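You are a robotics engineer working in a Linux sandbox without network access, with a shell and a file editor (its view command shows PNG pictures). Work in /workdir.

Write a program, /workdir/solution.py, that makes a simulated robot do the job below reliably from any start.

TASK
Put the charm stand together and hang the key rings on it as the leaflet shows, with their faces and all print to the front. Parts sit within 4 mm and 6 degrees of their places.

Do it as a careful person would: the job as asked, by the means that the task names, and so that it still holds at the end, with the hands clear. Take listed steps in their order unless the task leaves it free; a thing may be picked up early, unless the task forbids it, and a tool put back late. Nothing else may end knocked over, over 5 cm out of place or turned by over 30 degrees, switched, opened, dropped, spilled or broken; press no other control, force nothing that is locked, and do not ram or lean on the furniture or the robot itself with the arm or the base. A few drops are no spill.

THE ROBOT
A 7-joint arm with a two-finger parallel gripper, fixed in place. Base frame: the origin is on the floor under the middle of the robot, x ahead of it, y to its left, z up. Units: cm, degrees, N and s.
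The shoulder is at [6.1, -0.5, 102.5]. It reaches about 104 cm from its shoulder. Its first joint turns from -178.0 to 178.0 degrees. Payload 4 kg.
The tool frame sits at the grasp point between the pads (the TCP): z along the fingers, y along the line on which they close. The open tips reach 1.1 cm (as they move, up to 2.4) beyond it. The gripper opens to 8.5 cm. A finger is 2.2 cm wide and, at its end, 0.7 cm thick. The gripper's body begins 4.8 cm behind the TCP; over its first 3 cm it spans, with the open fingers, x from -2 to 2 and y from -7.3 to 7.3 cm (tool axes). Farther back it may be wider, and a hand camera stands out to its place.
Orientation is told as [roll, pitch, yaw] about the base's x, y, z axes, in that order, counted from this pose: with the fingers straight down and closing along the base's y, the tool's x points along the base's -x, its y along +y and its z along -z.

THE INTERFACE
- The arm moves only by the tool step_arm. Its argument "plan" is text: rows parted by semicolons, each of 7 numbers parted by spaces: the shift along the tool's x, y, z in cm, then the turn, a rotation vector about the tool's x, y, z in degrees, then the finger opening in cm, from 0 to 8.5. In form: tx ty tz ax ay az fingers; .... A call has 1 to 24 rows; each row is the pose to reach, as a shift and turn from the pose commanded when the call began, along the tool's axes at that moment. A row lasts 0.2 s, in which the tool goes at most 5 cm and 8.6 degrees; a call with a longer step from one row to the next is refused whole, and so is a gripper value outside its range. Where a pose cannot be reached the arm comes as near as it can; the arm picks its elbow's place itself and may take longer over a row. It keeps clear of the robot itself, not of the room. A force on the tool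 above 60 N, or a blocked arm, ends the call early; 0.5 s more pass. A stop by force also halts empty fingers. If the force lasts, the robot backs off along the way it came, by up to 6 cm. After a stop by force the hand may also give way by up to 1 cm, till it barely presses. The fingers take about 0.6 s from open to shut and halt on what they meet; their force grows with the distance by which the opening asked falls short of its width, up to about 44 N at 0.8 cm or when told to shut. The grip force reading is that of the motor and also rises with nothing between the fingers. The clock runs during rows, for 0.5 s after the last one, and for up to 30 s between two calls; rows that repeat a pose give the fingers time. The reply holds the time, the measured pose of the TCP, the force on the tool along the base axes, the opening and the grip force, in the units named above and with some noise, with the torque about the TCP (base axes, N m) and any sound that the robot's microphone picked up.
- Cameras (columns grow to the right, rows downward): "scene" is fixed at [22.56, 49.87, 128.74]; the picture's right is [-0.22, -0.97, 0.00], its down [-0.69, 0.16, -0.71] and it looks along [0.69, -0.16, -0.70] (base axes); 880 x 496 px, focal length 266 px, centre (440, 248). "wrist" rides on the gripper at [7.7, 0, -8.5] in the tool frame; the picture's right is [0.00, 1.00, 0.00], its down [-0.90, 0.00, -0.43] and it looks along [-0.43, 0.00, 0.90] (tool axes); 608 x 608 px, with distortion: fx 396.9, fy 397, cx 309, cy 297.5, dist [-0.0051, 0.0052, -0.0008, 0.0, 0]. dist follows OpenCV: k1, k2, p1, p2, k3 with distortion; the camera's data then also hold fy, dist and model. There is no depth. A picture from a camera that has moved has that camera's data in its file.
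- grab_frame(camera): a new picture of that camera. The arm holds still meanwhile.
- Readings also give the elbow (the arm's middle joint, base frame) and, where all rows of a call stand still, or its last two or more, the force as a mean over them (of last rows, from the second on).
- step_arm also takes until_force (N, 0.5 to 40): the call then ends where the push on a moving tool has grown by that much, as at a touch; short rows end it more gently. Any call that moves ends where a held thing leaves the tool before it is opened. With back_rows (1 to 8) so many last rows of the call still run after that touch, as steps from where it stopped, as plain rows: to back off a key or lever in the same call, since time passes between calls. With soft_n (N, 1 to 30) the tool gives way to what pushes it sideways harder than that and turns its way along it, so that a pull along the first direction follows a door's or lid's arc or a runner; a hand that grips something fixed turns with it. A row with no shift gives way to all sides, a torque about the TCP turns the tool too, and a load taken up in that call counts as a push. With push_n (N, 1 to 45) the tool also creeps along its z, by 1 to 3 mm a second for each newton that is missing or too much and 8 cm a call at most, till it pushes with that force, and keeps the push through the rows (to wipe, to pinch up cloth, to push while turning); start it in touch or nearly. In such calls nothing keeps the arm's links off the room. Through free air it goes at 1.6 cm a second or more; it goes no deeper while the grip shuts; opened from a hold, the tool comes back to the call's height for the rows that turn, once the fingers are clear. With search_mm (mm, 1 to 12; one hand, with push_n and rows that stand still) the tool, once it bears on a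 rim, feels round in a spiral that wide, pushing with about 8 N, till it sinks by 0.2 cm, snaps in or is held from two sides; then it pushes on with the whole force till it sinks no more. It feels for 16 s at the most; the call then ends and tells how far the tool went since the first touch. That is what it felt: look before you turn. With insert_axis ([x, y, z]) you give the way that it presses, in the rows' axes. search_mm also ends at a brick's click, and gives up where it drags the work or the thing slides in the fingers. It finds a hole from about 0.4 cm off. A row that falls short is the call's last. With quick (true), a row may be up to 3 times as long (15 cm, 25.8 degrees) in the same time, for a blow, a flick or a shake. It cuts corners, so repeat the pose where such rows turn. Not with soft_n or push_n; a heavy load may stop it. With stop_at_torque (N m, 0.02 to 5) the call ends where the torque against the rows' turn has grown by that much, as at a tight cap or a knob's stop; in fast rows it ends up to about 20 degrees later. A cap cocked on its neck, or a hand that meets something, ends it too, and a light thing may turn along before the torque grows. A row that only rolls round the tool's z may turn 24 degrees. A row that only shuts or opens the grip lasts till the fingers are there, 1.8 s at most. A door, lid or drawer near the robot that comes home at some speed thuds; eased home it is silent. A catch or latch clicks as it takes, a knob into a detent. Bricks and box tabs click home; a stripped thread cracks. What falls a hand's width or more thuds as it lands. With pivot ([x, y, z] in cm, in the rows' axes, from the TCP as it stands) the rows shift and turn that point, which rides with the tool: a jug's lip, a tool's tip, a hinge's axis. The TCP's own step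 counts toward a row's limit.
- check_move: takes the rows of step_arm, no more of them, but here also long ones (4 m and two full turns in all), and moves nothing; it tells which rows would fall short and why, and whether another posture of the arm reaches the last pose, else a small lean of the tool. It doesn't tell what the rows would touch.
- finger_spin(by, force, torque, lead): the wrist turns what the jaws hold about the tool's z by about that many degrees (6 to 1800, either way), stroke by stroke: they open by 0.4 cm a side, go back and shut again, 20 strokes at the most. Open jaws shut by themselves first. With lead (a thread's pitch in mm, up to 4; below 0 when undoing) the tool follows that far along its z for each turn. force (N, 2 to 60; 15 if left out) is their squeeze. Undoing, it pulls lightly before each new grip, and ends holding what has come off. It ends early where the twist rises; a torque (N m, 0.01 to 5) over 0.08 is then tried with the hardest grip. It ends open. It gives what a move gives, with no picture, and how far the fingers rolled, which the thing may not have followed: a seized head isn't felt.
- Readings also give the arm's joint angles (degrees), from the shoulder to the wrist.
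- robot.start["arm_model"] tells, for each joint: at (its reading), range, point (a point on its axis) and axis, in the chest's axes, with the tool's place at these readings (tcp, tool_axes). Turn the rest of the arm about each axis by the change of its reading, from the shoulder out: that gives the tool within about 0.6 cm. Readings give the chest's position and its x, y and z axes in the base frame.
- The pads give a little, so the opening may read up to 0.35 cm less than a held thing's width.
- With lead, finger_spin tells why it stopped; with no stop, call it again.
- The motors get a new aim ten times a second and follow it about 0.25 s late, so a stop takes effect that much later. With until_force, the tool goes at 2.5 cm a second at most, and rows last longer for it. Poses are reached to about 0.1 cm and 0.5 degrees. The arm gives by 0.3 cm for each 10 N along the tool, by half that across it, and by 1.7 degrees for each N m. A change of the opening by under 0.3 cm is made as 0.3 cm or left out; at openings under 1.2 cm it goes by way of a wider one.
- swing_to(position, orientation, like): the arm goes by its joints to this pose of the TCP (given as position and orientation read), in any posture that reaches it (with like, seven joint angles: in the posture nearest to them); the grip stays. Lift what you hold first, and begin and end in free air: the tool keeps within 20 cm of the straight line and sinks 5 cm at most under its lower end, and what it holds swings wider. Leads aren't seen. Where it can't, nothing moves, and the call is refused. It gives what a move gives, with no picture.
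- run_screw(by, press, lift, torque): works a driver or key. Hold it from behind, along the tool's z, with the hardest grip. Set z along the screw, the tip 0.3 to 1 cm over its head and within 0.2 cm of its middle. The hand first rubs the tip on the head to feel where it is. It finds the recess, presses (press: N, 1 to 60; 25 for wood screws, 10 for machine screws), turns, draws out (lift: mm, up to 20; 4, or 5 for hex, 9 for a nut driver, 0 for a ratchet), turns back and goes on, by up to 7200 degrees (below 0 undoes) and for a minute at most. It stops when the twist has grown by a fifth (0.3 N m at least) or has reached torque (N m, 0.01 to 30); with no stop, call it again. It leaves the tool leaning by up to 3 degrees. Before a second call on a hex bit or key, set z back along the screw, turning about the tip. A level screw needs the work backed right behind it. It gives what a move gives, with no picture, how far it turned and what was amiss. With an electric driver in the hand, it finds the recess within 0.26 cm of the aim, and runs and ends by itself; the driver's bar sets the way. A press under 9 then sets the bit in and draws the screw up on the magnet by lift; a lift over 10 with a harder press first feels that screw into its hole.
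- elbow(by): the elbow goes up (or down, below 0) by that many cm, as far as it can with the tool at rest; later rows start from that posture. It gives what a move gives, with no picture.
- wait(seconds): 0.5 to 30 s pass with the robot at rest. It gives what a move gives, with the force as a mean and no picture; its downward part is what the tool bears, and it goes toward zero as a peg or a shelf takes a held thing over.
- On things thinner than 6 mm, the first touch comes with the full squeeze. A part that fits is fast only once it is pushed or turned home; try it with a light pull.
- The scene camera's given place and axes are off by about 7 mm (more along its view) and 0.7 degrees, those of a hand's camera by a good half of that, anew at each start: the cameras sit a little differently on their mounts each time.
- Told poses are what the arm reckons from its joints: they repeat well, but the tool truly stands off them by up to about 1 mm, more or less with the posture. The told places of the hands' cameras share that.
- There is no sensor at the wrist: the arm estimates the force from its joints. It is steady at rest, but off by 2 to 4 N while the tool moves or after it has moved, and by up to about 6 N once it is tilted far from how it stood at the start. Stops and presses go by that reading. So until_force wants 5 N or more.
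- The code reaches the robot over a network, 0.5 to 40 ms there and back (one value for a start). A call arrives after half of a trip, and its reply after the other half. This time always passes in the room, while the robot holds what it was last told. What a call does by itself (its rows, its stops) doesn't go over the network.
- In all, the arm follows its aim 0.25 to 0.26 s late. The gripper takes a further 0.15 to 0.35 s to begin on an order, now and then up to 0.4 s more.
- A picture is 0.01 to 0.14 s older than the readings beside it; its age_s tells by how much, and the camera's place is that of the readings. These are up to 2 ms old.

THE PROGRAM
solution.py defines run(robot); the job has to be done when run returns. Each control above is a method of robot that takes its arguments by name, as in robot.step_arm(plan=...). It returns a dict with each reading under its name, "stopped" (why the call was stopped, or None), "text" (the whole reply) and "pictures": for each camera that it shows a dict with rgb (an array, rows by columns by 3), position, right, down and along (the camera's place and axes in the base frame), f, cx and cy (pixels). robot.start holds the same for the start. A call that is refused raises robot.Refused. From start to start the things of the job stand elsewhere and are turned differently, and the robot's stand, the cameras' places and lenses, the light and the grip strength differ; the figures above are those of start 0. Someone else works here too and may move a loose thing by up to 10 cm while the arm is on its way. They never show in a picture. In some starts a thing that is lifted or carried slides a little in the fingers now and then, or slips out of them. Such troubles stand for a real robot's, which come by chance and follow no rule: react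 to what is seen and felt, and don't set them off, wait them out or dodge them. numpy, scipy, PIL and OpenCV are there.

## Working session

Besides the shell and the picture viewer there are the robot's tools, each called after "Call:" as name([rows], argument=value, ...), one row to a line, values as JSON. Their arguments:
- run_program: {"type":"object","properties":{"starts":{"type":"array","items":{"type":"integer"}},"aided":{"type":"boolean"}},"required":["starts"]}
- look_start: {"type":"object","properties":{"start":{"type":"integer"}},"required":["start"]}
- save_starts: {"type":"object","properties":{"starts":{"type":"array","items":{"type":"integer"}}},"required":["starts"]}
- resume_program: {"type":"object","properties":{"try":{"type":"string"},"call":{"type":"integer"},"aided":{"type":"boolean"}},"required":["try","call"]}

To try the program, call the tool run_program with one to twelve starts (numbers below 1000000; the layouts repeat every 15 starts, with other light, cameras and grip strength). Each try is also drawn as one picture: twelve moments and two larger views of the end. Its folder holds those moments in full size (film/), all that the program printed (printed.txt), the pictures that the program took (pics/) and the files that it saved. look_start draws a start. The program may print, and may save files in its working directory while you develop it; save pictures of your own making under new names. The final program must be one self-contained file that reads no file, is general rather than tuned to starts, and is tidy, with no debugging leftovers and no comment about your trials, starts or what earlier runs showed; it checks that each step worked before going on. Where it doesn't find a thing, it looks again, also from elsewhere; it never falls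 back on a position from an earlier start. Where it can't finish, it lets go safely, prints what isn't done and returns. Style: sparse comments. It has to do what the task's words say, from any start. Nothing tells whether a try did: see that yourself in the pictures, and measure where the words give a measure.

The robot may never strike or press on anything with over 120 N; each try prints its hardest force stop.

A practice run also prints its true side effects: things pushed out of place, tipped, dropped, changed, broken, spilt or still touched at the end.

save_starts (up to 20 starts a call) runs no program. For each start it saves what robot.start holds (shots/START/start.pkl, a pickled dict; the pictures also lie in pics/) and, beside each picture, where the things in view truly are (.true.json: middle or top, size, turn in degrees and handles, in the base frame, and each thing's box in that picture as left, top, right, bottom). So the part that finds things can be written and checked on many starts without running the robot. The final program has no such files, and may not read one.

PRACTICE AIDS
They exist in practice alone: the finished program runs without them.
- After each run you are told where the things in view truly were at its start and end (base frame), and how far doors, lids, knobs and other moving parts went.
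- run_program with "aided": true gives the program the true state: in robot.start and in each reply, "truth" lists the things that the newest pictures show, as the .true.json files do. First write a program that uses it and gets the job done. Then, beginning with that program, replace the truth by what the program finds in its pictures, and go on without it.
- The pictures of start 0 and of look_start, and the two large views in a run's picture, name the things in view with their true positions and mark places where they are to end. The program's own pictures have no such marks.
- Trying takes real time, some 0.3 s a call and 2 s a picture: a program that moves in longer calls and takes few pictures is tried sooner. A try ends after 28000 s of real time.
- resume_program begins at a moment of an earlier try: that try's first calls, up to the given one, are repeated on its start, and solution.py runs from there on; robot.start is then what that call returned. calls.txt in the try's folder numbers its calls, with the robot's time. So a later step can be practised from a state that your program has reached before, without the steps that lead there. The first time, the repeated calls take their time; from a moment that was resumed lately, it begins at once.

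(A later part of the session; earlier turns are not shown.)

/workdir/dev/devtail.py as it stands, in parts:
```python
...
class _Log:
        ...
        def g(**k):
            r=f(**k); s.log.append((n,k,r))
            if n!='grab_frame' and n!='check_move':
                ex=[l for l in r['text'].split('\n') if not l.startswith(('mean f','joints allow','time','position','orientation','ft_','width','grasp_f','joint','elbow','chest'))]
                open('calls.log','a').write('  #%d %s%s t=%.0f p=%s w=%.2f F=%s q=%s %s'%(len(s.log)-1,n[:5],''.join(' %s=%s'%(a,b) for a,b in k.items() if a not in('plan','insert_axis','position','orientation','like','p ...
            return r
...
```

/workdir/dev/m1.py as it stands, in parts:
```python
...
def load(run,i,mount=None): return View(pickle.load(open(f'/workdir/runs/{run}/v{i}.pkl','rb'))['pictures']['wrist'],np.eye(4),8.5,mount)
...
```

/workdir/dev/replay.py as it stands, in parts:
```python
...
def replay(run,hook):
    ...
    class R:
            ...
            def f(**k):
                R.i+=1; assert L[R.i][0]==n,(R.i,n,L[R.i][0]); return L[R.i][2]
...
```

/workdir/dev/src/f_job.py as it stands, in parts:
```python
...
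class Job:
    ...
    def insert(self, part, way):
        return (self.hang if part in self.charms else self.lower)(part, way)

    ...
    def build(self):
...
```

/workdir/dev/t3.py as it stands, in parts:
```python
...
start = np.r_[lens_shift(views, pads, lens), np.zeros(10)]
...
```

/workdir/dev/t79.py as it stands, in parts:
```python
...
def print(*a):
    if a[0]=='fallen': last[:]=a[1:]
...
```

Call:
run_program(starts=[163,164,165,166,167,168,169,170,171,172,173,174], aided=true)

```text
start 163: the program ran to its end; ended at 913 s after 559 calls; force stops 0; side effects: none; picture: runs/036_start163/film.png
truly, at the start (base frame, cm): slotted stand base middle [71.5, 28.0, 75.2], turned -127.0 degrees; stepped side panel middle [75.6, 6.4, 85.4], turned -42.0 degrees; stepped side panel middle [81.2, 1.3, 85.4], turned -42.0 degrees; peg rail middle [48.4, 34.0, 76.1], turned 51.0 degrees; peg rail middle [43.8, 37.8, 76.1], turned 51.0 degrees; header sign middle [38.1, 42.4, 78.4], turned 51.0 degrees; price tag middle [70.0, -8.8, 76.5], turned -51.0 degrees; pink clay dish middle [73.8, -18.7, 75.1], turned -19.0 degrees; green clay dish middle [89.3, -4.4, 75.1], turned 52.0 degrees; orange cat key ring middle [41.0, 12.5, 77.3], turned -43.0 degrees; green cat key ring middle [54.6, -0.2, 77.3], turned -43.0 degrees; orange cat key ring middle [45.6, 8.2, 77.3], turned -43.0 degrees; green cat key ring middle [50.1, 4.0, 77.3], turned -43.0 degrees; blue bear key ring middle [49.7, 12.6, 77.3], turned -43.0 degrees; yellow bear key ring middle [54.2, 8.4, 77.3], turned -43.0 degrees; blue bear key ring middle [58.7, 4.1, 77.3], turned -43.0 degrees
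truly, at the end (base frame, cm): slotted stand base middle [64.1, 24.0, 75.2], turned -32.0 degrees; stepped side panel middle [75.3, 20.7, 85.4], turned -32.0 degrees; stepped side panel middle [56.2, 32.4, 85.4], turned -32.0 degrees; peg rail middle [65.5, 26.3, 95.1], turned -32.0 degrees; peg rail middle [63.4, 22.9, 86.3], turned -32.0 degrees; header sign middle [67.6, 29.6, 97.5], turned -32.0 degrees; price tag middle [60.7, 18.3, 77.5], turned -32.0 degrees; pink clay dish middle [56.0, 22.6, 77.0], turned 15.0 degrees; green clay dish middle [66.5, 16.1, 77.0], turned 80.0 degrees; orange cat key ring middle [65.4, 21.2, 84.4], turned -32.0 degrees; green cat key ring middle [69.6, 18.6, 84.4], turned -32.0 degrees; orange cat key ring middle [56.9, 26.5, 84.4], turned -32.0 degrees; green cat key ring middle [61.2, 23.9, 84.4], turned -32.0 degrees; blue bear key ring middle [67.4, 24.7, 93.2], turned -32.0 degrees; yellow bear key ring middle [63.2, 27.4, 93.2], turned -33.0 degrees; blue bear key ring middle [58.9, 29.9, 93.2], turned -34.0 degrees

start 164: the program ran to its end; ended at 646 s after 423 calls; force stops 0; side effects: none; picture: runs/036_start164/film.png
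truly, at the start (base frame, cm): slotted stand base middle [61.3, 37.9, 75.2], turned 60.0 degrees; stepped side panel middle [76.7, 20.1, 85.4], turned -49.0 degrees; stepped side panel middle [81.7, 14.4, 85.4], turned -49.0 degrees; peg rail middle [34.8, 38.4, 76.1], turned 32.0 degrees; peg rail middle [31.6, 43.5, 76.1], turned 32.0 degrees; header sign middle [27.8, 49.8, 78.4], turned 32.0 degrees; price tag middle [65.7, 7.5, 76.5], turned -20.0 degrees; pink clay dish middle [82.1, 3.6, 75.1], turned 70.0 degrees; green clay dish middle [68.1, -8.3, 75.1], turned -157.0 degrees; orange cat key ring middle [39.8, 20.5, 77.3], turned -42.0 degrees; green cat key ring middle [53.6, 8.0, 77.3], turned -42.0 degrees; orange cat key ring middle [44.4, 16.3, 77.3], turned -42.0 degrees; green cat key ring middle [49.0, 12.2, 77.3], turned -42.0 degrees; blue bear key ring middle [48.4, 20.8, 77.3], turned -42.0 degrees; yellow bear key ring middle [53.0, 16.6, 77.3], turned -42.0 degrees; blue bear key ring middle [57.6, 12.4, 77.3], turned -42.0 degrees
truly, at the end (base frame, cm): slotted stand base middle [62.5, 38.0, 75.2], turned -14.0 degrees; stepped side panel middle [74.2, 38.3, 85.4], turned -14.0 degrees; stepped side panel middle [52.4, 43.6, 85.4], turned -14.0 degrees; peg rail middle [63.2, 40.6, 95.1], turned -14.0 degrees; peg rail middle [62.2, 36.7, 86.3], turned -14.0 degrees; header sign middle [64.1, 44.4, 97.5], turned -14.0 degrees; price tag middle [61.0, 31.6, 77.5], turned -14.0 degrees; pink clay dish middle [55.1, 34.3, 77.0], turned 109.0 degrees; green clay dish middle [67.4, 31.2, 77.0], turned -111.0 degrees; orange cat key ring middle [64.7, 35.8, 84.4], turned -13.0 degrees; green cat key ring middle [59.8, 36.9, 84.4], turned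 -14.0 degrees; orange cat key ring middle [54.9, 38.1, 84.4], turned -14.0 degrees; green cat key ring middle [69.5, 34.6, 84.4], turned -14.0 degrees; blue bear key ring middle [65.6, 39.8, 93.2], turned -13.0 degrees; yellow bear key ring middle [60.6, 40.8, 93.2], turned -15.0 degrees; blue bear key ring middle [55.7, 42.0, 93.2], turned -16.0 degrees

start 165: the program did not end by itself; ended at 23 s after 17 calls; force stops 0; side effects: none; picture: runs/036_start165/film.png
truly, at the start (base frame, cm): slotted stand base middle [64.3, 31.9, 75.2], turned -32.0 degrees; stepped side panel middle [84.2, 20.0, 85.4], turned -74.0 degrees; stepped side panel middle [86.2, 12.7, 85.4], turned -74.0 degrees; peg rail middle [43.1, 41.3, 76.1], turned 41.0 degrees; peg rail middle [39.1, 45.9, 76.1], turned 41.0 degrees; header sign middle [34.3, 51.4, 78.4], turned 41.0 degrees; price tag middle [69.1, 5.0, 76.5], turned -45.0 degrees; pink clay dish middle [73.6, -7.9, 75.1], turned -110.0 degrees; green clay dish middle [67.1, -2.8, 75.1], turned 66.0 degrees; orange cat key ring middle [44.4, 19.3, 77.3], turned -44.0 degrees; green cat key ring middle [57.7, 6.3, 77.3], turned -44.0 degrees; orange cat key ring middle [48.9, 14.9, 77.3], turned -44.0 degrees; green cat key ring middle [53.3, 10.6, 77.3], turned -44.0 degrees; blue bear key ring middle [53.1, 19.2, 77.3], turned -44.0 degrees; yellow bear key ring middle [57.5, 14.9, 77.3], turned -44.0 degrees; blue bear key ring middle [61.9, 10.5, 77.3], turned -44.0 degrees
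truly, at the end (base frame, cm): slotted stand base middle [64.3, 31.9, 75.2], turned -32.0 degrees; stepped side panel middle [84.2, 20.0, 85.4], turned -74.0 degrees; stepped side panel middle [86.2, 12.7, 85.4], turned -74.0 degrees; peg rail middle [43.1, 41.3, 76.1], turned 41.0 degrees; peg rail middle [39.1, 45.9, 76.1], turned 41.0 degrees; header sign middle [34.3, 51.4, 78.4], turned 41.0 degrees; price tag middle [69.1, 5.0, 76.5], turned -45.0 degrees; pink clay dish middle [73.6, -7.9, 75.1], turned -110.0 degrees; green clay dish middle [67.1, -2.8, 75.1], turned 66.0 degrees; orange cat key ring middle [44.4, 19.3, 77.3], turned -44.0 degrees; green cat key ring middle [57.7, 6.3, 77.3], turned -44.0 degrees; orange cat key ring middle [48.9, 14.9, 77.3], turned -44.0 degrees; green cat key ring middle [53.3, 10.6, 77.3], turned -44.0 degrees; blue bear key ring middle [53.1, 19.2, 77.3], turned -44.0 degrees; yellow bear key ring middle [57.5, 14.9, 77.3], turned -44.0 degrees; blue bear key ring middle [61.9, 10.5, 77.3], turned -44.0 degrees

start 166: the program ran to its end; ended at 669 s after 431 calls; force stops 0; side effects: none; picture: runs/036_start166/film.png
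truly, at the start (base frame, cm): slotted stand base middle [62.4, 38.4, 75.2], turned 62.0 degrees; stepped side panel middle [73.6, 18.0, 85.4], turned -39.0 degrees; stepped side panel middle [79.6, 13.3, 85.4], turned -39.0 degrees; peg rail middle [32.8, 38.3, 76.1], turned 50.0 degrees; peg rail middle [28.2, 42.1, 76.1], turned 50.0 degrees; header sign middle [22.6, 46.8, 78.4], turned 50.0 degrees; price tag middle [57.2, 9.4, 76.5], turned -31.0 degrees; pink clay dish middle [73.6, 0.7, 75.1], turned -130.0 degrees; green clay dish middle [51.5, -0.5, 75.1], turned 35.0 degrees; orange cat key ring middle [32.0, 21.8, 77.3], turned -27.0 degrees; green cat key ring middle [48.5, 13.3, 77.3], turned -27.0 degrees; orange cat key ring middle [37.5, 19.0, 77.3], turned -27.0 degrees; green cat key ring middle [43.0, 16.1, 77.3], turned -27.0 degrees; blue bear key ring middle [40.3, 24.3, 77.3], turned -27.0 degrees; yellow bear key ring middle [45.8, 21.4, 77.3], turned -27.0 degrees; blue bear key ring middle [51.3, 18.6, 77.3], turned -27.0 degrees
truly, at the end (base frame, cm): slotted stand base middle [61.4, 40.0, 75.2], turned -13.0 degrees; stepped side panel middle [73.0, 40.5, 85.4], turned -13.0 degrees; stepped side panel middle [51.1, 45.5, 85.4], turned -13.0 degrees; peg rail middle [62.0, 42.7, 95.1], turned -13.0 degrees; peg rail middle [61.1, 38.8, 86.3], turned -13.0 degrees; header sign middle [62.9, 46.5, 97.5], turned -13.0 degrees; price tag middle [59.9, 33.6, 77.5], turned -13.0 degrees; pink clay dish middle [54.0, 36.2, 77.0], turned -87.0 degrees; green clay dish middle [66.3, 33.3, 77.0], turned 72.0 degrees; orange cat key ring middle [63.5, 37.8, 84.4], turned -13.0 degrees; green cat key ring middle [58.6, 38.9, 84.4], turned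 -13.0 degrees; orange cat key ring middle [53.8, 40.0, 84.4], turned -12.0 degrees; green cat key ring middle [68.4, 36.6, 84.4], turned -12.0 degrees; blue bear key ring middle [64.4, 41.8, 93.2], turned -13.0 degrees; yellow bear key ring middle [59.4, 43.0, 93.2], turned -15.0 degrees; blue bear key ring middle [54.5, 44.0, 93.2], turned -14.0 degrees

start 167: the program ran to its end; ended at 651 s after 416 calls; force stops 0; side effects: none; picture: runs/036_start167/film.png
truly, at the start (base frame, cm): slotted stand base middle [66.0, 36.2, 75.2], turned -162.0 degrees; stepped side panel middle [73.7, 17.1, 85.4], turned -44.0 degrees; stepped side panel middle [79.1, 11.8, 85.4], turned -44.0 degrees; peg rail middle [45.9, 48.0, 76.1], turned 42.0 degrees; peg rail middle [41.9, 52.5, 76.1], turned 42.0 degrees; header sign middle [37.0, 58.0, 78.4], turned 42.0 degrees; price tag middle [60.1, 1.7, 76.5], turned -59.0 degrees; pink clay dish middle [92.6, 8.0, 75.1], turned 76.0 degrees; green clay dish middle [81.3, -1.3, 75.1], turned -35.0 degrees; orange cat key ring middle [37.6, 19.2, 77.3], turned -30.0 degrees; green cat key ring middle [53.8, 10.0, 77.3], turned -30.0 degrees; orange cat key ring middle [43.0, 16.2, 77.3], turned -30.0 degrees; green cat key ring middle [48.4, 13.1, 77.3], turned -30.0 degrees; blue bear key ring middle [46.0, 21.4, 77.3], turned -30.0 degrees; yellow bear key ring middle [51.4, 18.3, 77.3], turned -30.0 degrees; blue bear key ring middle [56.8, 15.3, 77.3], turned -30.0 degrees
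truly, at the end (base frame, cm): slotted stand base middle [61.0, 34.6, 75.2], turned -23.0 degrees; stepped side panel middle [72.5, 33.0, 85.4], turned -23.0 degrees; stepped side panel middle [51.9, 41.8, 85.4], turned -23.0 degrees; peg rail middle [62.1, 37.1, 95.1], turned -23.0 degrees; peg rail middle [60.5, 33.4, 86.3], turned -23.0 degrees; header sign middle [63.6, 40.7, 97.5], turned -23.0 degrees; price tag middle [58.3, 28.6, 77.5], turned -24.0 degrees; pink clay dish middle [53.1, 32.1, 77.0], turned 112.0 degrees; green clay dish middle [64.6, 27.2, 77.0], turned 2.0 degrees; orange cat key ring middle [62.7, 32.0, 84.4], turned -25.0 degrees; green cat key ring middle [67.3, 30.1, 84.4], turned -23.0 degrees; orange cat key ring middle [53.5, 36.1, 84.4], turned -24.0 degrees; green cat key ring middle [58.1, 34.0, 84.4], turned -24.0 degrees; blue bear key ring middle [55.0, 39.7, 93.2], turned -23.0 degrees; yellow bear key ring middle [59.6, 37.6, 93.2], turned -27.0 degrees; blue bear key ring middle [64.2, 35.7, 93.2], turned -22.0 degrees

start 168: the program ran to its end; ended at 828 s after 527 calls; force stops 0; side effects: none; picture: runs/036_start168/film.png
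truly, at the start (base frame, cm): slotted stand base middle [56.7, 32.2, 75.2], turned 162.0 degrees; stepped side panel middle [76.2, 17.2, 85.4], turned -43.0 degrees; stepped side panel middle [81.7, 12.0, 85.4], turned -43.0 degrees; peg rail middle [35.5, 42.3, 76.1], turned 41.0 degrees; peg rail middle [31.5, 46.8, 76.1], turned 41.0 degrees; header sign middle [26.7, 52.3, 78.4], turned 41.0 degrees; price tag middle [68.2, 2.9, 76.5], turned -17.0 degrees; pink clay dish middle [58.6, -5.3, 75.1], turned 91.0 degrees; green clay dish middle [76.1, -4.4, 75.1], turned 163.0 degrees; orange cat key ring middle [37.2, 18.7, 77.3], turned -55.0 degrees; green cat key ring middle [47.8, 3.4, 77.3], turned -55.0 degrees; orange cat key ring middle [40.7, 13.6, 77.3], turned -55.0 degrees; green cat key ring middle [44.2, 8.5, 77.3], turned -55.0 degrees; blue bear key ring middle [45.7, 17.0, 77.3], turned -55.0 degrees; yellow bear key ring middle [49.2, 11.9, 77.3], turned -55.0 degrees; blue bear key ring middle [52.7, 6.8, 77.3], turned -55.0 degrees
truly, at the end (base frame, cm): slotted stand base middle [57.8, 32.5, 75.2], turned -24.0 degrees; stepped side panel middle [69.3, 30.8, 85.4], turned -24.0 degrees; stepped side panel middle [48.8, 39.8, 85.4], turned -24.0 degrees; peg rail middle [58.9, 35.0, 95.1], turned -24.0 degrees; peg rail middle [57.3, 31.4, 86.3], turned -24.0 degrees; header sign middle [60.5, 38.6, 97.5], turned -24.0 degrees; price tag middle [55.1, 26.5, 77.5], turned -24.0 degrees; pink clay dish middle [49.9, 30.2, 77.0], turned 124.0 degrees; green clay dish middle [61.3, 25.0, 77.0], turned -174.0 degrees; orange cat key ring middle [50.3, 34.1, 84.4], turned -25.0 degrees; green cat key ring middle [63.9, 28.0, 84.4], turned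 -24.0 degrees; orange cat key ring middle [59.4, 30.0, 84.4], turned -25.0 degrees; green cat key ring middle [54.8, 31.9, 84.4], turned -27.0 degrees; blue bear key ring middle [61.1, 33.6, 93.2], turned -23.0 degrees; yellow bear key ring middle [65.7, 31.6, 93.2], turned -23.0 degrees; blue bear key ring middle [51.9, 37.6, 93.2], turned -27.0 degrees

start 169: the program ran to its end; ended at 657 s after 429 calls; force stops 0; side effects: none; picture: runs/036_start169/film.png
truly, at the start (base frame, cm): slotted stand base middle [66.1, 30.3, 75.2], turned 40.0 degrees; stepped side panel middle [81.0, 14.9, 85.4], turned -17.0 degrees; stepped side panel middle [88.2, 12.7, 85.4], turned -17.0 degrees; peg rail middle [42.5, 33.9, 76.1], turned 48.0 degrees; peg rail middle [38.0, 37.9, 76.1], turned 48.0 degrees; header sign middle [32.5, 42.8, 78.4], turned 48.0 degrees; price tag middle [75.6, -2.4, 76.5], turned -77.0 degrees; pink clay dish middle [67.7, 6.2, 75.1], turned -79.0 degrees; green clay dish middle [79.6, -16.0, 75.1], turned 131.0 degrees; orange cat key ring middle [42.6, 11.9, 77.3], turned -47.0 degrees; green cat key ring middle [55.4, -1.6, 77.3], turned -47.0 degrees; orange cat key ring middle [46.9, 7.4, 77.3], turned -47.0 degrees; green cat key ring middle [51.1, 2.9, 77.3], turned -47.0 degrees; blue bear key ring middle [51.2, 11.5, 77.3], turned -47.0 degrees; yellow bear key ring middle [55.5, 7.0, 77.3], turned -47.0 degrees; blue bear key ring middle [59.7, 2.5, 77.3], turned -47.0 degrees
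truly, at the end (base frame, cm): slotted stand base middle [66.4, 32.6, 75.2], turned -19.0 degrees; stepped side panel middle [78.0, 31.7, 85.4], turned -19.0 degrees; stepped side panel middle [56.9, 39.1, 85.4], turned -19.0 degrees; peg rail middle [67.3, 35.1, 95.1], turned -19.0 degrees; peg rail middle [66.0, 31.4, 86.3], turned -19.0 degrees; header sign middle [68.6, 38.8, 97.5], turned -19.0 degrees; price tag middle [64.3, 26.3, 77.5], turned -19.0 degrees; pink clay dish middle [58.7, 29.6, 77.0], turned -72.0 degrees; green clay dish middle [70.5, 25.3, 77.0], turned 176.0 degrees; orange cat key ring middle [68.2, 30.2, 84.4], turned -20.0 degrees; green cat key ring middle [72.9, 28.5, 84.4], turned -20.0 degrees; orange cat key ring middle [58.8, 33.2, 84.4], turned -22.0 degrees; green cat key ring middle [63.4, 31.8, 84.4], turned -20.0 degrees; blue bear key ring middle [60.0, 37.2, 93.2], turned -21.0 degrees; yellow bear key ring middle [64.8, 35.8, 93.2], turned -21.0 degrees; blue bear key ring middle [69.5, 34.0, 93.2], turned -19.0 degrees

start 170: the program ran to its end; ended at 668 s after 435 calls; force stops 0; side effects: none; picture: runs/036_start170/film.png
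truly, at the start (base frame, cm): slotted stand base middle [63.7, 38.6, 75.2], turned -28.0 degrees; stepped side panel middle [82.3, 22.7, 85.4], turned -20.0 degrees; stepped side panel middle [89.4, 20.2, 85.4], turned -20.0 degrees; peg rail middle [40.5, 43.8, 76.1], turned 49.0 degrees; peg rail middle [36.0, 47.8, 76.1], turned 49.0 degrees; header sign middle [30.5, 52.6, 78.4], turned 49.0 degrees; price tag middle [70.6, 15.5, 76.5], turned -58.0 degrees; pink clay dish middle [63.3, 11.8, 75.1], turned -65.0 degrees; green clay dish middle [74.7, -6.3, 75.1], turned 152.0 degrees; orange cat key ring middle [38.2, 30.1, 77.3], turned -49.0 degrees; green cat key ring middle [50.4, 16.1, 77.3], turned -49.0 degrees; orange cat key ring middle [42.2, 25.4, 77.3], turned -49.0 degrees; green cat key ring middle [46.3, 20.7, 77.3], turned -49.0 degrees; blue bear key ring middle [46.8, 29.4, 77.3], turned -49.0 degrees; yellow bear key ring middle [50.8, 24.7, 77.3], turned -49.0 degrees; blue bear key ring middle [54.9, 20.0, 77.3], turned -49.0 degrees
truly, at the end (base frame, cm): slotted stand base middle [63.6, 38.6, 75.2], turned -14.0 degrees; stepped side panel middle [75.3, 38.9, 85.4], turned -14.0 degrees; stepped side panel middle [53.5, 44.2, 85.4], turned -14.0 degrees; peg rail middle [64.3, 41.3, 95.1], turned -14.0 degrees; peg rail middle [63.3, 37.4, 86.3], turned -14.0 degrees; header sign middle [65.2, 45.0, 97.5], turned -14.0 degrees; price tag middle [62.1, 32.2, 77.5], turned -13.0 degrees; pink clay dish middle [56.3, 34.8, 77.0], turned -23.0 degrees; green clay dish middle [68.5, 31.9, 77.0], turned -158.0 degrees; orange cat key ring middle [55.9, 38.8, 84.4], turned -14.0 degrees; green cat key ring middle [60.9, 37.6, 84.4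], turned -16.0 degrees; orange cat key ring middle [65.7, 36.4, 84.4], turned -13.0 degrees; green cat key ring middle [70.4, 35.1, 84.4], turned -15.0 degrees; blue bear key ring middle [66.6, 40.4, 93.2], turned -15.0 degrees; yellow bear key ring middle [61.7, 41.5, 93.2], turned -16.0 degrees; blue bear key ring middle [56.8, 42.6, 93.2], turned -17.0 degrees

start 171: the program ran to its end; ended at 734 s after 469 calls; force stops 0; side effects: none; picture: runs/036_start171/film.png
truly, at the start (base frame, cm): slotted stand base middle [70.3, 33.5, 75.2], turned 53.0 degrees; stepped side panel middle [83.2, 15.2, 85.4], turned -57.0 degrees; stepped side panel middle [87.4, 8.8, 85.4], turned -57.0 degrees; peg rail middle [41.4, 36.5, 76.1], turned 31.0 degrees; peg rail middle [38.3, 41.7, 76.1], turned 31.0 degrees; header sign middle [34.6, 48.0, 78.4], turned 31.0 degrees; price tag middle [72.2, 9.2, 76.5], turned -22.0 degrees; pink clay dish middle [78.0, -12.5, 75.1], turned -81.0 degrees; green clay dish middle [69.6, -4.1, 75.1], turned 40.0 degrees; orange cat key ring middle [44.2, 25.3, 77.3], turned -61.0 degrees; green cat key ring middle [53.2, 9.0, 77.3], turned -61.0 degrees; orange cat key ring middle [47.2, 19.8, 77.3], turned -61.0 degrees; green cat key ring middle [50.2, 14.4, 77.3], turned -61.0 degrees; blue bear key ring middle [52.4, 22.7, 77.3], turned -61.0 degrees; yellow bear key ring middle [55.4, 17.3, 77.3], turned -61.0 degrees; blue bear key ring middle [58.4, 11.9, 77.3], turned -61.0 degrees
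truly, at the end (base frame, cm): slotted stand base middle [69.6, 33.8, 75.2], turned -12.0 degrees; stepped side panel middle [81.1, 34.5, 85.4], turned -11.0 degrees; stepped side panel middle [59.2, 39.0, 85.4], turned -12.0 degrees; peg rail middle [70.1, 36.5, 95.1], turned -12.0 degrees; peg rail middle [69.3, 32.5, 86.3], turned -12.0 degrees; header sign middle [70.9, 40.3, 97.5], turned -12.0 degrees; price tag middle [68.2, 27.4, 77.5], turned -12.0 degrees; pink clay dish middle [62.3, 29.7, 77.0], turned -41.0 degrees; green clay dish middle [74.6, 27.2, 77.0], turned 104.0 degrees; orange cat key ring middle [61.9, 33.6, 84.4], turned -13.0 degrees; green cat key ring middle [66.8, 32.6, 84.4], turned -16.0 degrees; orange cat key ring middle [71.6, 31.7, 84.4], turned -12.0 degrees; green cat key ring middle [76.5, 30.6, 84.4], turned -14.0 degrees; blue bear key ring middle [72.6, 35.6, 93.2], turned -11.0 degrees; yellow bear key ring middle [77.4, 34.7, 93.2], turned -12.0 degrees; blue bear key ring middle [62.6, 37.6, 93.2], turned -11.0 degrees

start 172: the program ran to its end; ended at 670 s after 435 calls; force stops 0; side effects: none; picture: runs/036_start172/film.png
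truly, at the start (base frame, cm): slotted stand base middle [68.8, 32.1, 75.2], turned -49.0 degrees; stepped side panel middle [82.6, 15.4, 85.4], turned -41.0 degrees; stepped side panel middle [88.3, 10.4, 85.4], turned -41.0 degrees; peg rail middle [40.6, 40.1, 76.1], turned 46.0 degrees; peg rail middle [36.3, 44.3, 76.1], turned 46.0 degrees; header sign middle [31.1, 49.4, 78.4], turned 46.0 degrees; price tag middle [75.0, 3.8, 76.5], turned -37.0 degrees; pink clay dish middle [83.5, -1.2, 75.1], turned 68.0 degrees; green clay dish middle [63.6, -0.9, 75.1], turned -90.0 degrees; orange cat key ring middle [43.6, 25.4, 77.3], turned -55.0 degrees; green cat key ring middle [54.2, 10.1, 77.3], turned -55.0 degrees; orange cat key ring middle [47.1, 20.3, 77.3], turned -55.0 degrees; green cat key ring middle [50.6, 15.2, 77.3], turned -55.0 degrees; blue bear key ring middle [52.0, 23.7, 77.3], turned -55.0 degrees; yellow bear key ring middle [55.6, 18.6, 77.3], turned -55.0 degrees; blue bear key ring middle [59.1, 13.5, 77.3], turned -55.0 degrees
truly, at the end (base frame, cm): slotted stand base middle [66.8, 35.9, 75.2], turned -15.0 degrees; stepped side panel middle [78.4, 36.0, 85.4], turned -15.0 degrees; stepped side panel middle [56.7, 41.7, 85.4], turned -15.0 degrees; peg rail middle [67.5, 38.6, 95.1], turned -15.0 degrees; peg rail middle [66.5, 34.7, 86.3], turned -15.0 degrees; header sign middle [68.5, 42.4, 97.5], turned -15.0 degrees; price tag middle [65.1, 29.6, 77.5], turned -14.0 degrees; pink clay dish middle [59.4, 32.2, 77.0], turned 131.0 degrees; green clay dish middle [71.5, 29.1, 77.0], turned -44.0 degrees; orange cat key ring middle [59.1, 36.2, 84.4], turned -14.0 degrees; green cat key ring middle [63.9, 34.9, 84.4],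 turned -16.0 degrees; orange cat key ring middle [68.7, 33.7, 84.4], turned -15.0 degrees; green cat key ring middle [73.5, 32.3, 84.4], turned -15.0 degrees; blue bear key ring middle [69.8, 37.4, 93.2], turned -18.0 degrees; yellow bear key ring middle [64.9, 38.9, 93.2], turned -17.0 degrees; blue bear key ring middle [60.2, 40.0, 93.2], turned -17.0 degrees

start 173: the program ran to its end; ended at 658 s after 426 calls; force stops 0; side effects: none; picture: runs/036_start173/film.png
truly, at the start (base frame, cm): slotted stand base middle [65.7, 33.1, 75.2], turned -44.0 degrees; stepped side panel middle [76.6, 17.6, 85.4], turned -39.0 degrees; stepped side panel middle [82.4, 12.8, 85.4], turned -39.0 degrees; peg rail middle [52.6, 49.9, 76.1], turned 47.0 degrees; peg rail middle [48.2, 53.9, 76.1], turned 47.0 degrees; header sign middle [42.8, 58.9, 78.4], turned 47.0 degrees; price tag middle [72.3, 6.3, 76.5], turned -12.0 degrees; pink clay dish middle [67.7, -5.0, 75.1], turned 126.0 degrees; green clay dish middle [101.3, 13.1, 75.1], turned -131.0 degrees; orange cat key ring middle [43.4, 20.7, 77.3], turned -35.0 degrees; green cat key ring middle [58.5, 9.9, 77.3], turned -35.0 degrees; orange cat key ring middle [48.4, 17.1, 77.3], turned -35.0 degrees; green cat key ring middle [53.5, 13.5, 77.3], turned -35.0 degrees; blue bear key ring middle [51.9, 22.0, 77.3], turned -35.0 degrees; yellow bear key ring middle [56.9, 18.4, 77.3], turned -35.0 degrees; blue bear key ring middle [62.0, 14.8, 77.3], turned -35.0 degrees
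truly, at the end (base frame, cm): slotted stand base middle [62.6, 31.9, 75.2], turned -26.0 degrees; stepped side panel middle [74.0, 29.7, 85.4], turned -26.0 degrees; stepped side panel middle [53.8, 39.5, 85.4], turned -26.0 degrees; peg rail middle [63.8, 34.4, 95.1], turned -26.0 degrees; peg rail middle [62.0, 30.8, 86.3], turned -26.0 degrees; header sign middle [65.5, 37.9, 97.5], turned -26.0 degrees; price tag middle [59.7, 26.0, 77.5], turned -26.0 degrees; pink clay dish middle [54.7, 29.7, 77.0], turned 160.0 degrees; green clay dish middle [65.8, 24.3, 77.0], turned -52.0 degrees; orange cat key ring middle [64.1, 29.4, 84.4], turned -26.0 degrees; green cat key ring middle [68.5, 27.2, 84.4], turned -27.0 degrees; orange cat key ring middle [55.1, 33.8, 84.4], turned -26.0 degrees; green cat key ring middle [59.6, 31.6, 84.4], turned -27.0 degrees; blue bear key ring middle [56.7, 37.2, 93.2], turned -29.0 degrees; yellow bear key ring middle [61.3, 35.3, 93.2], turned -25.0 degrees; blue bear key ring middle [65.8, 33.0, 93.2], turned -26.0 degrees

start 174: the program ran to its end; ended at 615 s after 406 calls; force stops 0; side effects: none; picture: runs/036_start174/film.png
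truly, at the start (base frame, cm): slotted stand base middle [56.2, 38.9, 75.2], turned -3.0 degrees; stepped side panel middle [75.0, 25.1, 85.4], turned -48.0 degrees; stepped side panel middle [80.1, 19.4, 85.4], turned -48.0 degrees; peg rail middle [33.8, 46.8, 76.1], turned 44.0 degrees; peg rail middle [29.6, 51.2, 76.1], turned 44.0 degrees; header sign middle [24.6, 56.5, 78.4], turned 44.0 degrees; price tag middle [61.6, 8.7, 76.5], turned -23.0 degrees; pink clay dish middle [70.5, -6.5, 75.1], turned 152.0 degrees; green clay dish middle [82.9, 8.2, 75.1], turned -160.0 degrees; orange cat key ring middle [26.8, 26.3, 77.3], turned -48.0 degrees; green cat key ring middle [39.2, 12.5, 77.3], turned -48.0 degrees; orange cat key ring middle [30.9, 21.7, 77.3], turned -48.0 degrees; green cat key ring middle [35.1, 17.1, 77.3], turned -48.0 degrees; blue bear key ring middle [35.4, 25.7, 77.3], turned -48.0 degrees; yellow bear key ring middle [39.5, 21.1, 77.3], turned -48.0 degrees; blue bear key ring middle [43.7, 16.5, 77.3], turned -48.0 degrees
truly, at the end (base frame, cm): slotted stand base middle [56.3, 39.1, 75.2], turned -2.0 degrees; stepped side panel middle [67.6, 41.6, 85.4], turned -2.0 degrees; stepped side panel middle [45.2, 42.6, 85.4], turned -2.0 degrees; peg rail middle [56.4, 41.8, 95.1], turned -2.0 degrees; peg rail middle [56.2, 37.8, 86.3], turned -2.0 degrees; header sign middle [56.6, 45.7, 97.5], turned -2.0 degrees; price tag middle [56.0, 32.5, 77.5], turned -2.0 degrees; pink clay dish middle [49.8, 33.9, 77.0], turned -153.0 degrees; green clay dish middle [62.3, 33.3, 77.0], turned -95.0 degrees; orange cat key ring middle [48.8, 37.7, 84.4], turned -2.0 degrees; green cat key ring middle [53.6, 37.4, 84.4], turned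 -3.0 degrees; orange cat key ring middle [58.8, 37.2, 84.4], turned -3.0 degrees; green cat key ring middle [63.8, 37.1, 84.4], turned -2.0 degrees; blue bear key ring middle [58.9, 41.3, 93.2], turned -2.0 degrees; yellow bear key ring middle [64.0, 41.0, 93.2], turned -5.0 degrees; blue bear key ring middle [48.8, 41.7, 93.2], turned -4.0 degrees
```

```bash
cd /workdir; ls runs/036_start165; tail -c 700 runs/036_start165/printed.txt; tail -5 runs/036_start165/calls.txt | cut -c1-200; tail -c 500 runs/036_start165/calls.log; python3 dev/score.py 036 | cut -c1-200; for d in runs/036*; do echo $d $(grep -h 'TROUBLE\|^! \|SLID\|RELAY' $d/calls.log | cut -c1-40 | tr '\n' '|'); done
```

```text
calls.log
calls.txt
film
film.png
pics
printed.txt
solution.py
13 20.2 s step_arm
14 20.2 s grab_frame
15 20.3 s check_move
16 22.8 s step_arm
17 22.9 s grab_frame
31, 111.09] w=8.51 F=[1, 0, 0] q= 
  #10 step_ t=17 p=[57.84, 29.99, 114.58] w=8.51 F=[3, -2, 1] q=[34, 11, 4, 90, -1, 36, 1] 
  #13 step_ t=20 p=[67.33, 8.61, 114.65] w=8.51 F=[1, -2, -2] q=[19, 14, 15, 86, -8, 37, 7] 
  #16 step_ t=23 p=[48.96, 0.02, 110.83] w=8.51 F=[4, 1, 0] q= 
found base (array([64.33, 31.97, 73.84]), -31.8)
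found panel holder (array([85.21, 16.43, 73.9 ]), -74.5)
found rail holder (array([38.26, 46.93, 73.83]), 41.1)
found tag holder (array([69.07,  5.11, 73.85]), -44.4)
036_start163
   549 yellow bear -10 0.12 -0.05 -1.2 2
036_start164
   423 yellow bear -10 -0.04 -0.05 -1.2 2
runs/036_start163 TROUBLE the base is not where it was|! posture|! posture|! posture|! posture|! posture|! posture|! posture|! posture|TROUBLE the load slipped out of the fing|! DROP rail [47.4 35. 78. ]|RELAY rail 5.8 [-0. -2.1 2. ] [-0. |! posture|! posture|SLID|SLID|
runs/036_start164 SLID|SLID|SLID|
runs/036_start165
runs/036_start166 SLID|SLID|SLID|SLID|
runs/036_start167 SLID|
runs/036_start168 SLID|TROUBLE the load slipped out of the fing|! DROP rail [32. 48.1 99.4]|RELAY rail 5.8 [ 0. -2.1 2. ] [ 0. |! posture|! posture|! posture|! posture|! posture|SLID|
runs/036_start169 SLID|SLID|SLID|SLID|
runs/036_start170 SLID|
runs/036_start171 TROUBLE the green dish was not gripped|
runs/036_start172
runs/036_start173 SLID|
runs/036_start174 SLID|Traceback (most recent call last):
  File "/workdir/dev/score.py", line 20, in <module>
    L=pickle.load(open(d+'/log.pkl','rb')); print(d.split('/')[-1])
                  ~~~~^^^^^^^^^^^^^^^^^^^
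FileNotFoundError: [Errno 2] No such file or directory: '/workdir/runs/036_start165/log.pkl'
```

```bash
cd /workdir; free -m; cat /sys/fs/cgroup/memory.max /sys/fs/cgroup/memory.peak /sys/fs/cgroup/memory.events 2>&1; cat dev/replay.py; cat dev/score.py; du -sh runs; df -h /workdir | tail -1
```

```text
               total        used        free      shared  buff/cache   available
Mem:            3984         388        2436          13        1403        3596
Swap:              0           0           0
cat: /sys/fs/cgroup/memory.max: No such file or directory
cat: /sys/fs/cgroup/memory.peak: No such file or directory
cat: /sys/fs/cgroup/memory.events: No such file or directory
# replays a run's own solution.py against its log; records in-hand looks -> dev/data/<run>_loads.pkl
import sys,pickle,os,tempfile
import numpy as np
def replay(run,hook):
    d='/workdir/runs/'+run; L=pickle.load(open(d+'/log.pkl','rb')); g={}
    exec(compile(open(d+'/solution.py').read(),'sol','exec'),g)
    class R:
        start=L[0][2]; Refused=RuntimeError; i=0
        def __getattr__(s,n):
            def f(**k):
                R.i+=1; assert L[R.i][0]==n,(R.i,n,L[R.i][0]); return L[R.i][2]
            return f
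    os.chdir(tempfile.mkdtemp()); g['save']=lambda *a:None; g['print']=lambda *a:None
    hook(g,R,L)
    try: g['_run'](R())
    except Exception as e: print(run,'ended',R.i,repr(e)[:80])
if __name__=='__main__':
    for run in sys.argv[1:]:
        out=[]
        def hook(g,R,L):
            f=g['Job'].look_at_load
            def w(s,view):
                p=s.load; shape=[k for k in ('PANEL','RAIL','HEADER','TAG','DISH','CAT','BEAR') if g[k] is p.shape][0]
                first=not out or out[-1]['id']!=id(p)
                e=dict(run=run,i=R.i,id=id(p),shape=shape,held=s.held if first else out[-1]['held'],pic=L[R.i][2]['pictures']['wrist'],told=s.arm.told,width=view.width,mount=view.mount,tool=view.tool,truth=L[R.i][2].get('truth'))
                out.append(e); f(s,view); e['got']=p.local
            g['Job'].look_at_load=w
        replay(run,hook); os.makedirs('/workdir/dev/data',exist_ok=True); pickle.dump(out,open(f'/workdir/dev/data/{run}_loads.pkl','wb')); print(run,len(out))
# true end offsets in the base's frame (aided runs): python3 dev/score.py 021 [-v]
exec(open('/workdir/dev/m1.py').read())
PL=[('panel',P@shift(z=10.95)) for P in PANEL_PLACES]+[('rail',P@shift(0,-1.35,1.6)) for P in BOARD_PLACES[:2]]+[('header',BOARD_PLACES[2]@shift(z=3.9))]
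PL+=[(c+' clay',P@shift(z=1.1)) for c,P in DISH_PLACES.items()]+[('price tag',TAG_PLACE@shift(z=2.1))]+[(c+(' cat' if i<4 else ' bear'),P@shift(z=2.93)) for i,(c,P) in enumerate(CHARM_PLACES)]
def offsets(truth):
    b=[t for t in truth if 'base' in t['name']][0]; out=[]
    yaw=b['yaw']; ps=[t['centre'] for t in truth if 'panel' in t['name']]
    if len(ps)==2:
        d=np.subtract(*ps); y2=np.degrees(np.arctan2(d[1],d[0])); y2=yaw+(y2-yaw+90)%180-90
        if abs(y2-yaw)<1: yaw=(yaw+y2)/2
    B=flat(*b['centre'][:2],yaw)
    for n,P in PL:
        c=[t for t in truth if n in t['name']]
        if not c: out.append((n,None)); continue
        t=min(c,key=lambda t:norm(carry(inv(B),t['centre'])-P[:3,3]))
        out.append((n,np.r_[carry(inv(B),t['centre'])-P[:3,3],0 if 'clay' in n else wrap(t['yaw']-yaw),t['tilt']]))
    return out
if __name__=='__main__':
  for d in sorted(glob.glob(f'/workdir/runs/{sys.argv[1]}*'),key=lambda s:int(s.split('start')[1])):
    L=pickle.load(open(d+'/log.pkl','rb')); print(d.split('/')[-1])
    sc=[i for i,(n,k,r) in enumerate(L) if n=='grab_frame' and k['camera']=='scene']
    for i in (sc if '-a' in sys.argv else sc[-1:]):
        print('  ',i,'; '.join('%s %s'%(n,'?' if e is None else ' '.join('%.2g'%v for v in e.round(2))) for k,(n,e) in enumerate(offsets(L[i][2]['truth'])) if (e is None or ('-v' in sys.argv and k>7) or norm(e[:3])>.3 or abs(e[3:]).max()>3.5) and (e is None or norm(e[:3])<4 or i==sc[-1])))
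12G	runs
/dev/vda        252G   14G   68G  17% /
```

```bash
cd /workdir; sed -i "s|    L=pickle.load(open(d+'/log.pkl','rb')); print(d.split('/')\[-1\])|    if not glob.glob(d+'/log.pkl'): print(d,'no log'); continue\n    L=pickle.load(open(d+'/log.pkl','rb')); print(d.split('/')[-1],end=' ')|; s/(e is None or norm(e\[:3\])<4 or i==sc\[-1\])/(e is None or norm(e[:3])<4 or i==sc[-1] and not (n=='yellow bear' and abs(abs(e[0])-10)<.5))/" dev/score.py; python3 dev/score.py 036 | cut -c1-200
cat > dev/t86.py <<'EOF'
# peak memory by function in a replay
import sys,tracemalloc,time; sys.path.insert(0,'/workdir/dev')
from replay import replay
peak={}
def hook(g,R,L):
    tracemalloc.start()
    def wrap(name,f):
        def w(*a,**k):
            c,_=tracemalloc.get_traced_memory(); tracemalloc.reset_peak(); t=time.time(); r=f(*a,**k); p=tracemalloc.get_traced_memory()[1]-c
            o=peak.get(name,(0,0)); peak[name]=(max(o[0],round(p/1e6)),o[1]+time.time()-t)
            if R.i>int(sys.argv[2]): raise Exception('enough')
            return r
        return w
    for n in ('find_edges','sweep','lens_shift','Heap','Slides','route'): g[n]=wrap(n,g[n])
    g['Plan'].guesses=wrap('guesses',g['Plan'].guesses)
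replay(sys.argv[1],hook); print(peak)
EOF
python3 dev/t86.py 036_start163 300
```

```text
036_start163    549 
036_start164    423 
/workdir/runs/036_start165 no log
036_start166    431 
036_start167    416 yellow bear 0.04 -0.09 -0.05 -3.9 2
036_start168    517 
036_start169    429 
036_start170    435 
036_start171    469 green cat 0 -0.05 -0.05 -4.2 2
036_start172    435 
036_start173    426 
036_start174    406 
036_start163 ended 1 AssertionError((1, 'grab_frame', 'step_arm'))
{}
```

```bash
cd /workdir; cat dev/devtail.py | head -60; cat dev/build.py
```

```text
# DEV ONLY
import pickle as _pk, time as _tm
class _Log:
    def __init__(s, r):
        if 'arm_model' not in r.start: r.start.update(_pk.loads(_b64.b64decode(STATE))['start'])
        s._r=r; s.start=r.start; s.Refused=r.Refused; s.log=[('start',{},r.start)]
    def __getattr__(s, n):
        f=getattr(s._r,n)
        def g(**k):
            r=f(**k); s.log.append((n,k,r))
            if n!='grab_frame' and n!='check_move':
                ex=[l for l in r['text'].split('\n') if not l.startswith(('mean f','joints allow','time','position','orientation','ft_','width','grasp_f','joint','elbow','chest'))]
                open('calls.log','a').write('  #%d %s%s t=%.0f p=%s w=%.2f F=%s q=%s %s'%(len(s.log)-1,n[:5],''.join(' %s=%s'%(a,b) for a,b in k.items() if a not in('plan','insert_axis','position','orientation','like','pivot')),r['time'],r['position'],r['width'],[round(x) for x in r['ft_force']],[int(a) for a in r['joint angles']] if n=='swing_to' or k.get('plan','').count(';')>9 else '',' | '.join(ex))+'\n')
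            return r
        return g
_run=run
def run(robot):
    global LOG
    LOG=_Log(robot)
    try: _run(LOG)
    finally: _pk.dump(LOG.log,open('log.pkl','wb'))
def print(*a):
    t=' '.join(str(x) for x in a); open('calls.log','a').write(t+'\n')
np.set_printoptions(suppress=True,linewidth=200,legacy='1.25')
import base64 as _b64
def save(job,name):
    th=job.world.things; ix=lambda t: None if t is None else (th.index(t) if t in th else 'arm')
    a=job.arm
    st=dict(things=[(t.name,t.local,ix(t.parent),t.colour) for t in th],places=[t.place for t in th],arm=(a.mount,a.lens,a.bias,a.cast,a.grip),load=ix(job.load),extra=getattr(job,'extra',None),start={k:v for k,v in LOG.start.items() if k in('arm_model',)})
    _pk.dump(st,open(name+'.pkl','wb')); print('SAVED',name,'at call',len(LOG.log)-1)
def restore(job,st=None):
    st=st or _pk.loads(_b64.b64decode(STATE)); th=job.world.things; a=job.arm
    while len(th)<len(st['things']): job.world.add('pot',POT)
    ob=lambda i: None if i is None else (a if i=='arm' else th[i])
    for t,(n,l,p,c) in zip(th,st['things']): t.name,t.local,t.parent,t.colour=n,l,ob(p),c
    PL=[p for _,p in CHARM_PLACES]+PANEL_PLACES+BOARD_PLACES+list(DISH_PLACES.values())+[TAG_PLACE]
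    for t,p in zip(th,st.get('places',[t.local if t.parent is job.base else None for t in th])): t.place=None if p is None else min(PL,key=lambda q:np.abs(q-p).sum())
    for c in job.charms: c.shape=BEAR if c.colour in('yellow','blue') else CAT
    a.mount,a.lens,a.bias,a.cast,a.grip=st['arm']; job.load=ob(st['load']); job.extra=st['extra']
import sys,glob,base64
args=sys.argv[1:]
src=''.join(open(f).read() for f in sorted(glob.glob('/workdir/dev/src/*.py'),key=lambda f:f.split('/')[-1].replace('2_','z').replace('3_','zz')))
if args and args[0]!='final':
    if args[0]!='-': src+='\n'+open(args[0]).read()
    src+='\nSTATE=%r\n'%(base64.b64encode(open(args[1],'rb').read()) if len(args)>1 else None)
    src+=open('/workdir/dev/devtail.py').read()
open('/workdir/solution.py','w').write(src)
compile(src,'s','exec')
```

```bash
cd /workdir; cat > dev/t86.py <<'EOF'
# peak memory by function in a replay of the current source (as far as it follows the log)
import sys,tracemalloc,time,pickle,os,tempfile,subprocess,resource
import numpy as np
L=pickle.load(open('/workdir/runs/%s/log.pkl'%sys.argv[1],'rb')); g={}; peak={}
import glob
src=''.join(open(f).read() for f in sorted(glob.glob('/workdir/dev/src/*.py'),key=lambda f:f.split('/')[-1].replace('2_','z').replace('3_','zz')))
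exec(compile(src,'sol','exec'),g); g['print']=lambda *a:None
class R:
    start=L[0][2]; Refused=RuntimeError; i=0
    def __getattr__(s,n):
        def f(**k):
            R.i+=1; assert L[R.i][0]==n and R.i<int(sys.argv[2]),(R.i,n,L[R.i][0]); return L[R.i][2]
        return f
tracemalloc.start()
def wrap(name,f):
    def w(*a,**k):
        c,_=tracemalloc.get_traced_memory(); tracemalloc.reset_peak(); t=time.time(); r=f(*a,**k); p=tracemalloc.get_traced_memory()[1]-c
        o=peak.get(name,(0,0)); peak[name]=(max(o[0],round(p/1e6)),round(o[1]+time.time()-t,2)); return r
    return w
for n in ('find_edges','sweep','lens_shift','Slides','route','blocked'): g[n]=wrap(n,g[n]) if n!='blocked' else g[n]
g['Heap'].__init__=wrap('Heap',g['Heap'].__init__); g['Heap'].guesses=wrap('Heap.guesses',g['Heap'].guesses)
g['Plan'].guesses=wrap('guesses',g['Plan'].guesses)
try: g['Job'](R()).build()
except AssertionError as e: print('ended',e)
print(peak,'now',tracemalloc.get_traced_memory()[0]//1e6)
EOF
export OMP_NUM_THREADS=1; python3 dev/t86.py 036_start163 260
```

```text
ended (134, 'check_move', 'swing_to')
{'route': (14, 14.57), 'lens_shift': (248, 0.27), 'guesses': (39, 5.29), 'find_edges': (295, 23.74), 'Slides': (94, 17.28), 'sweep': (16, 0.54)} now 0.0
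```

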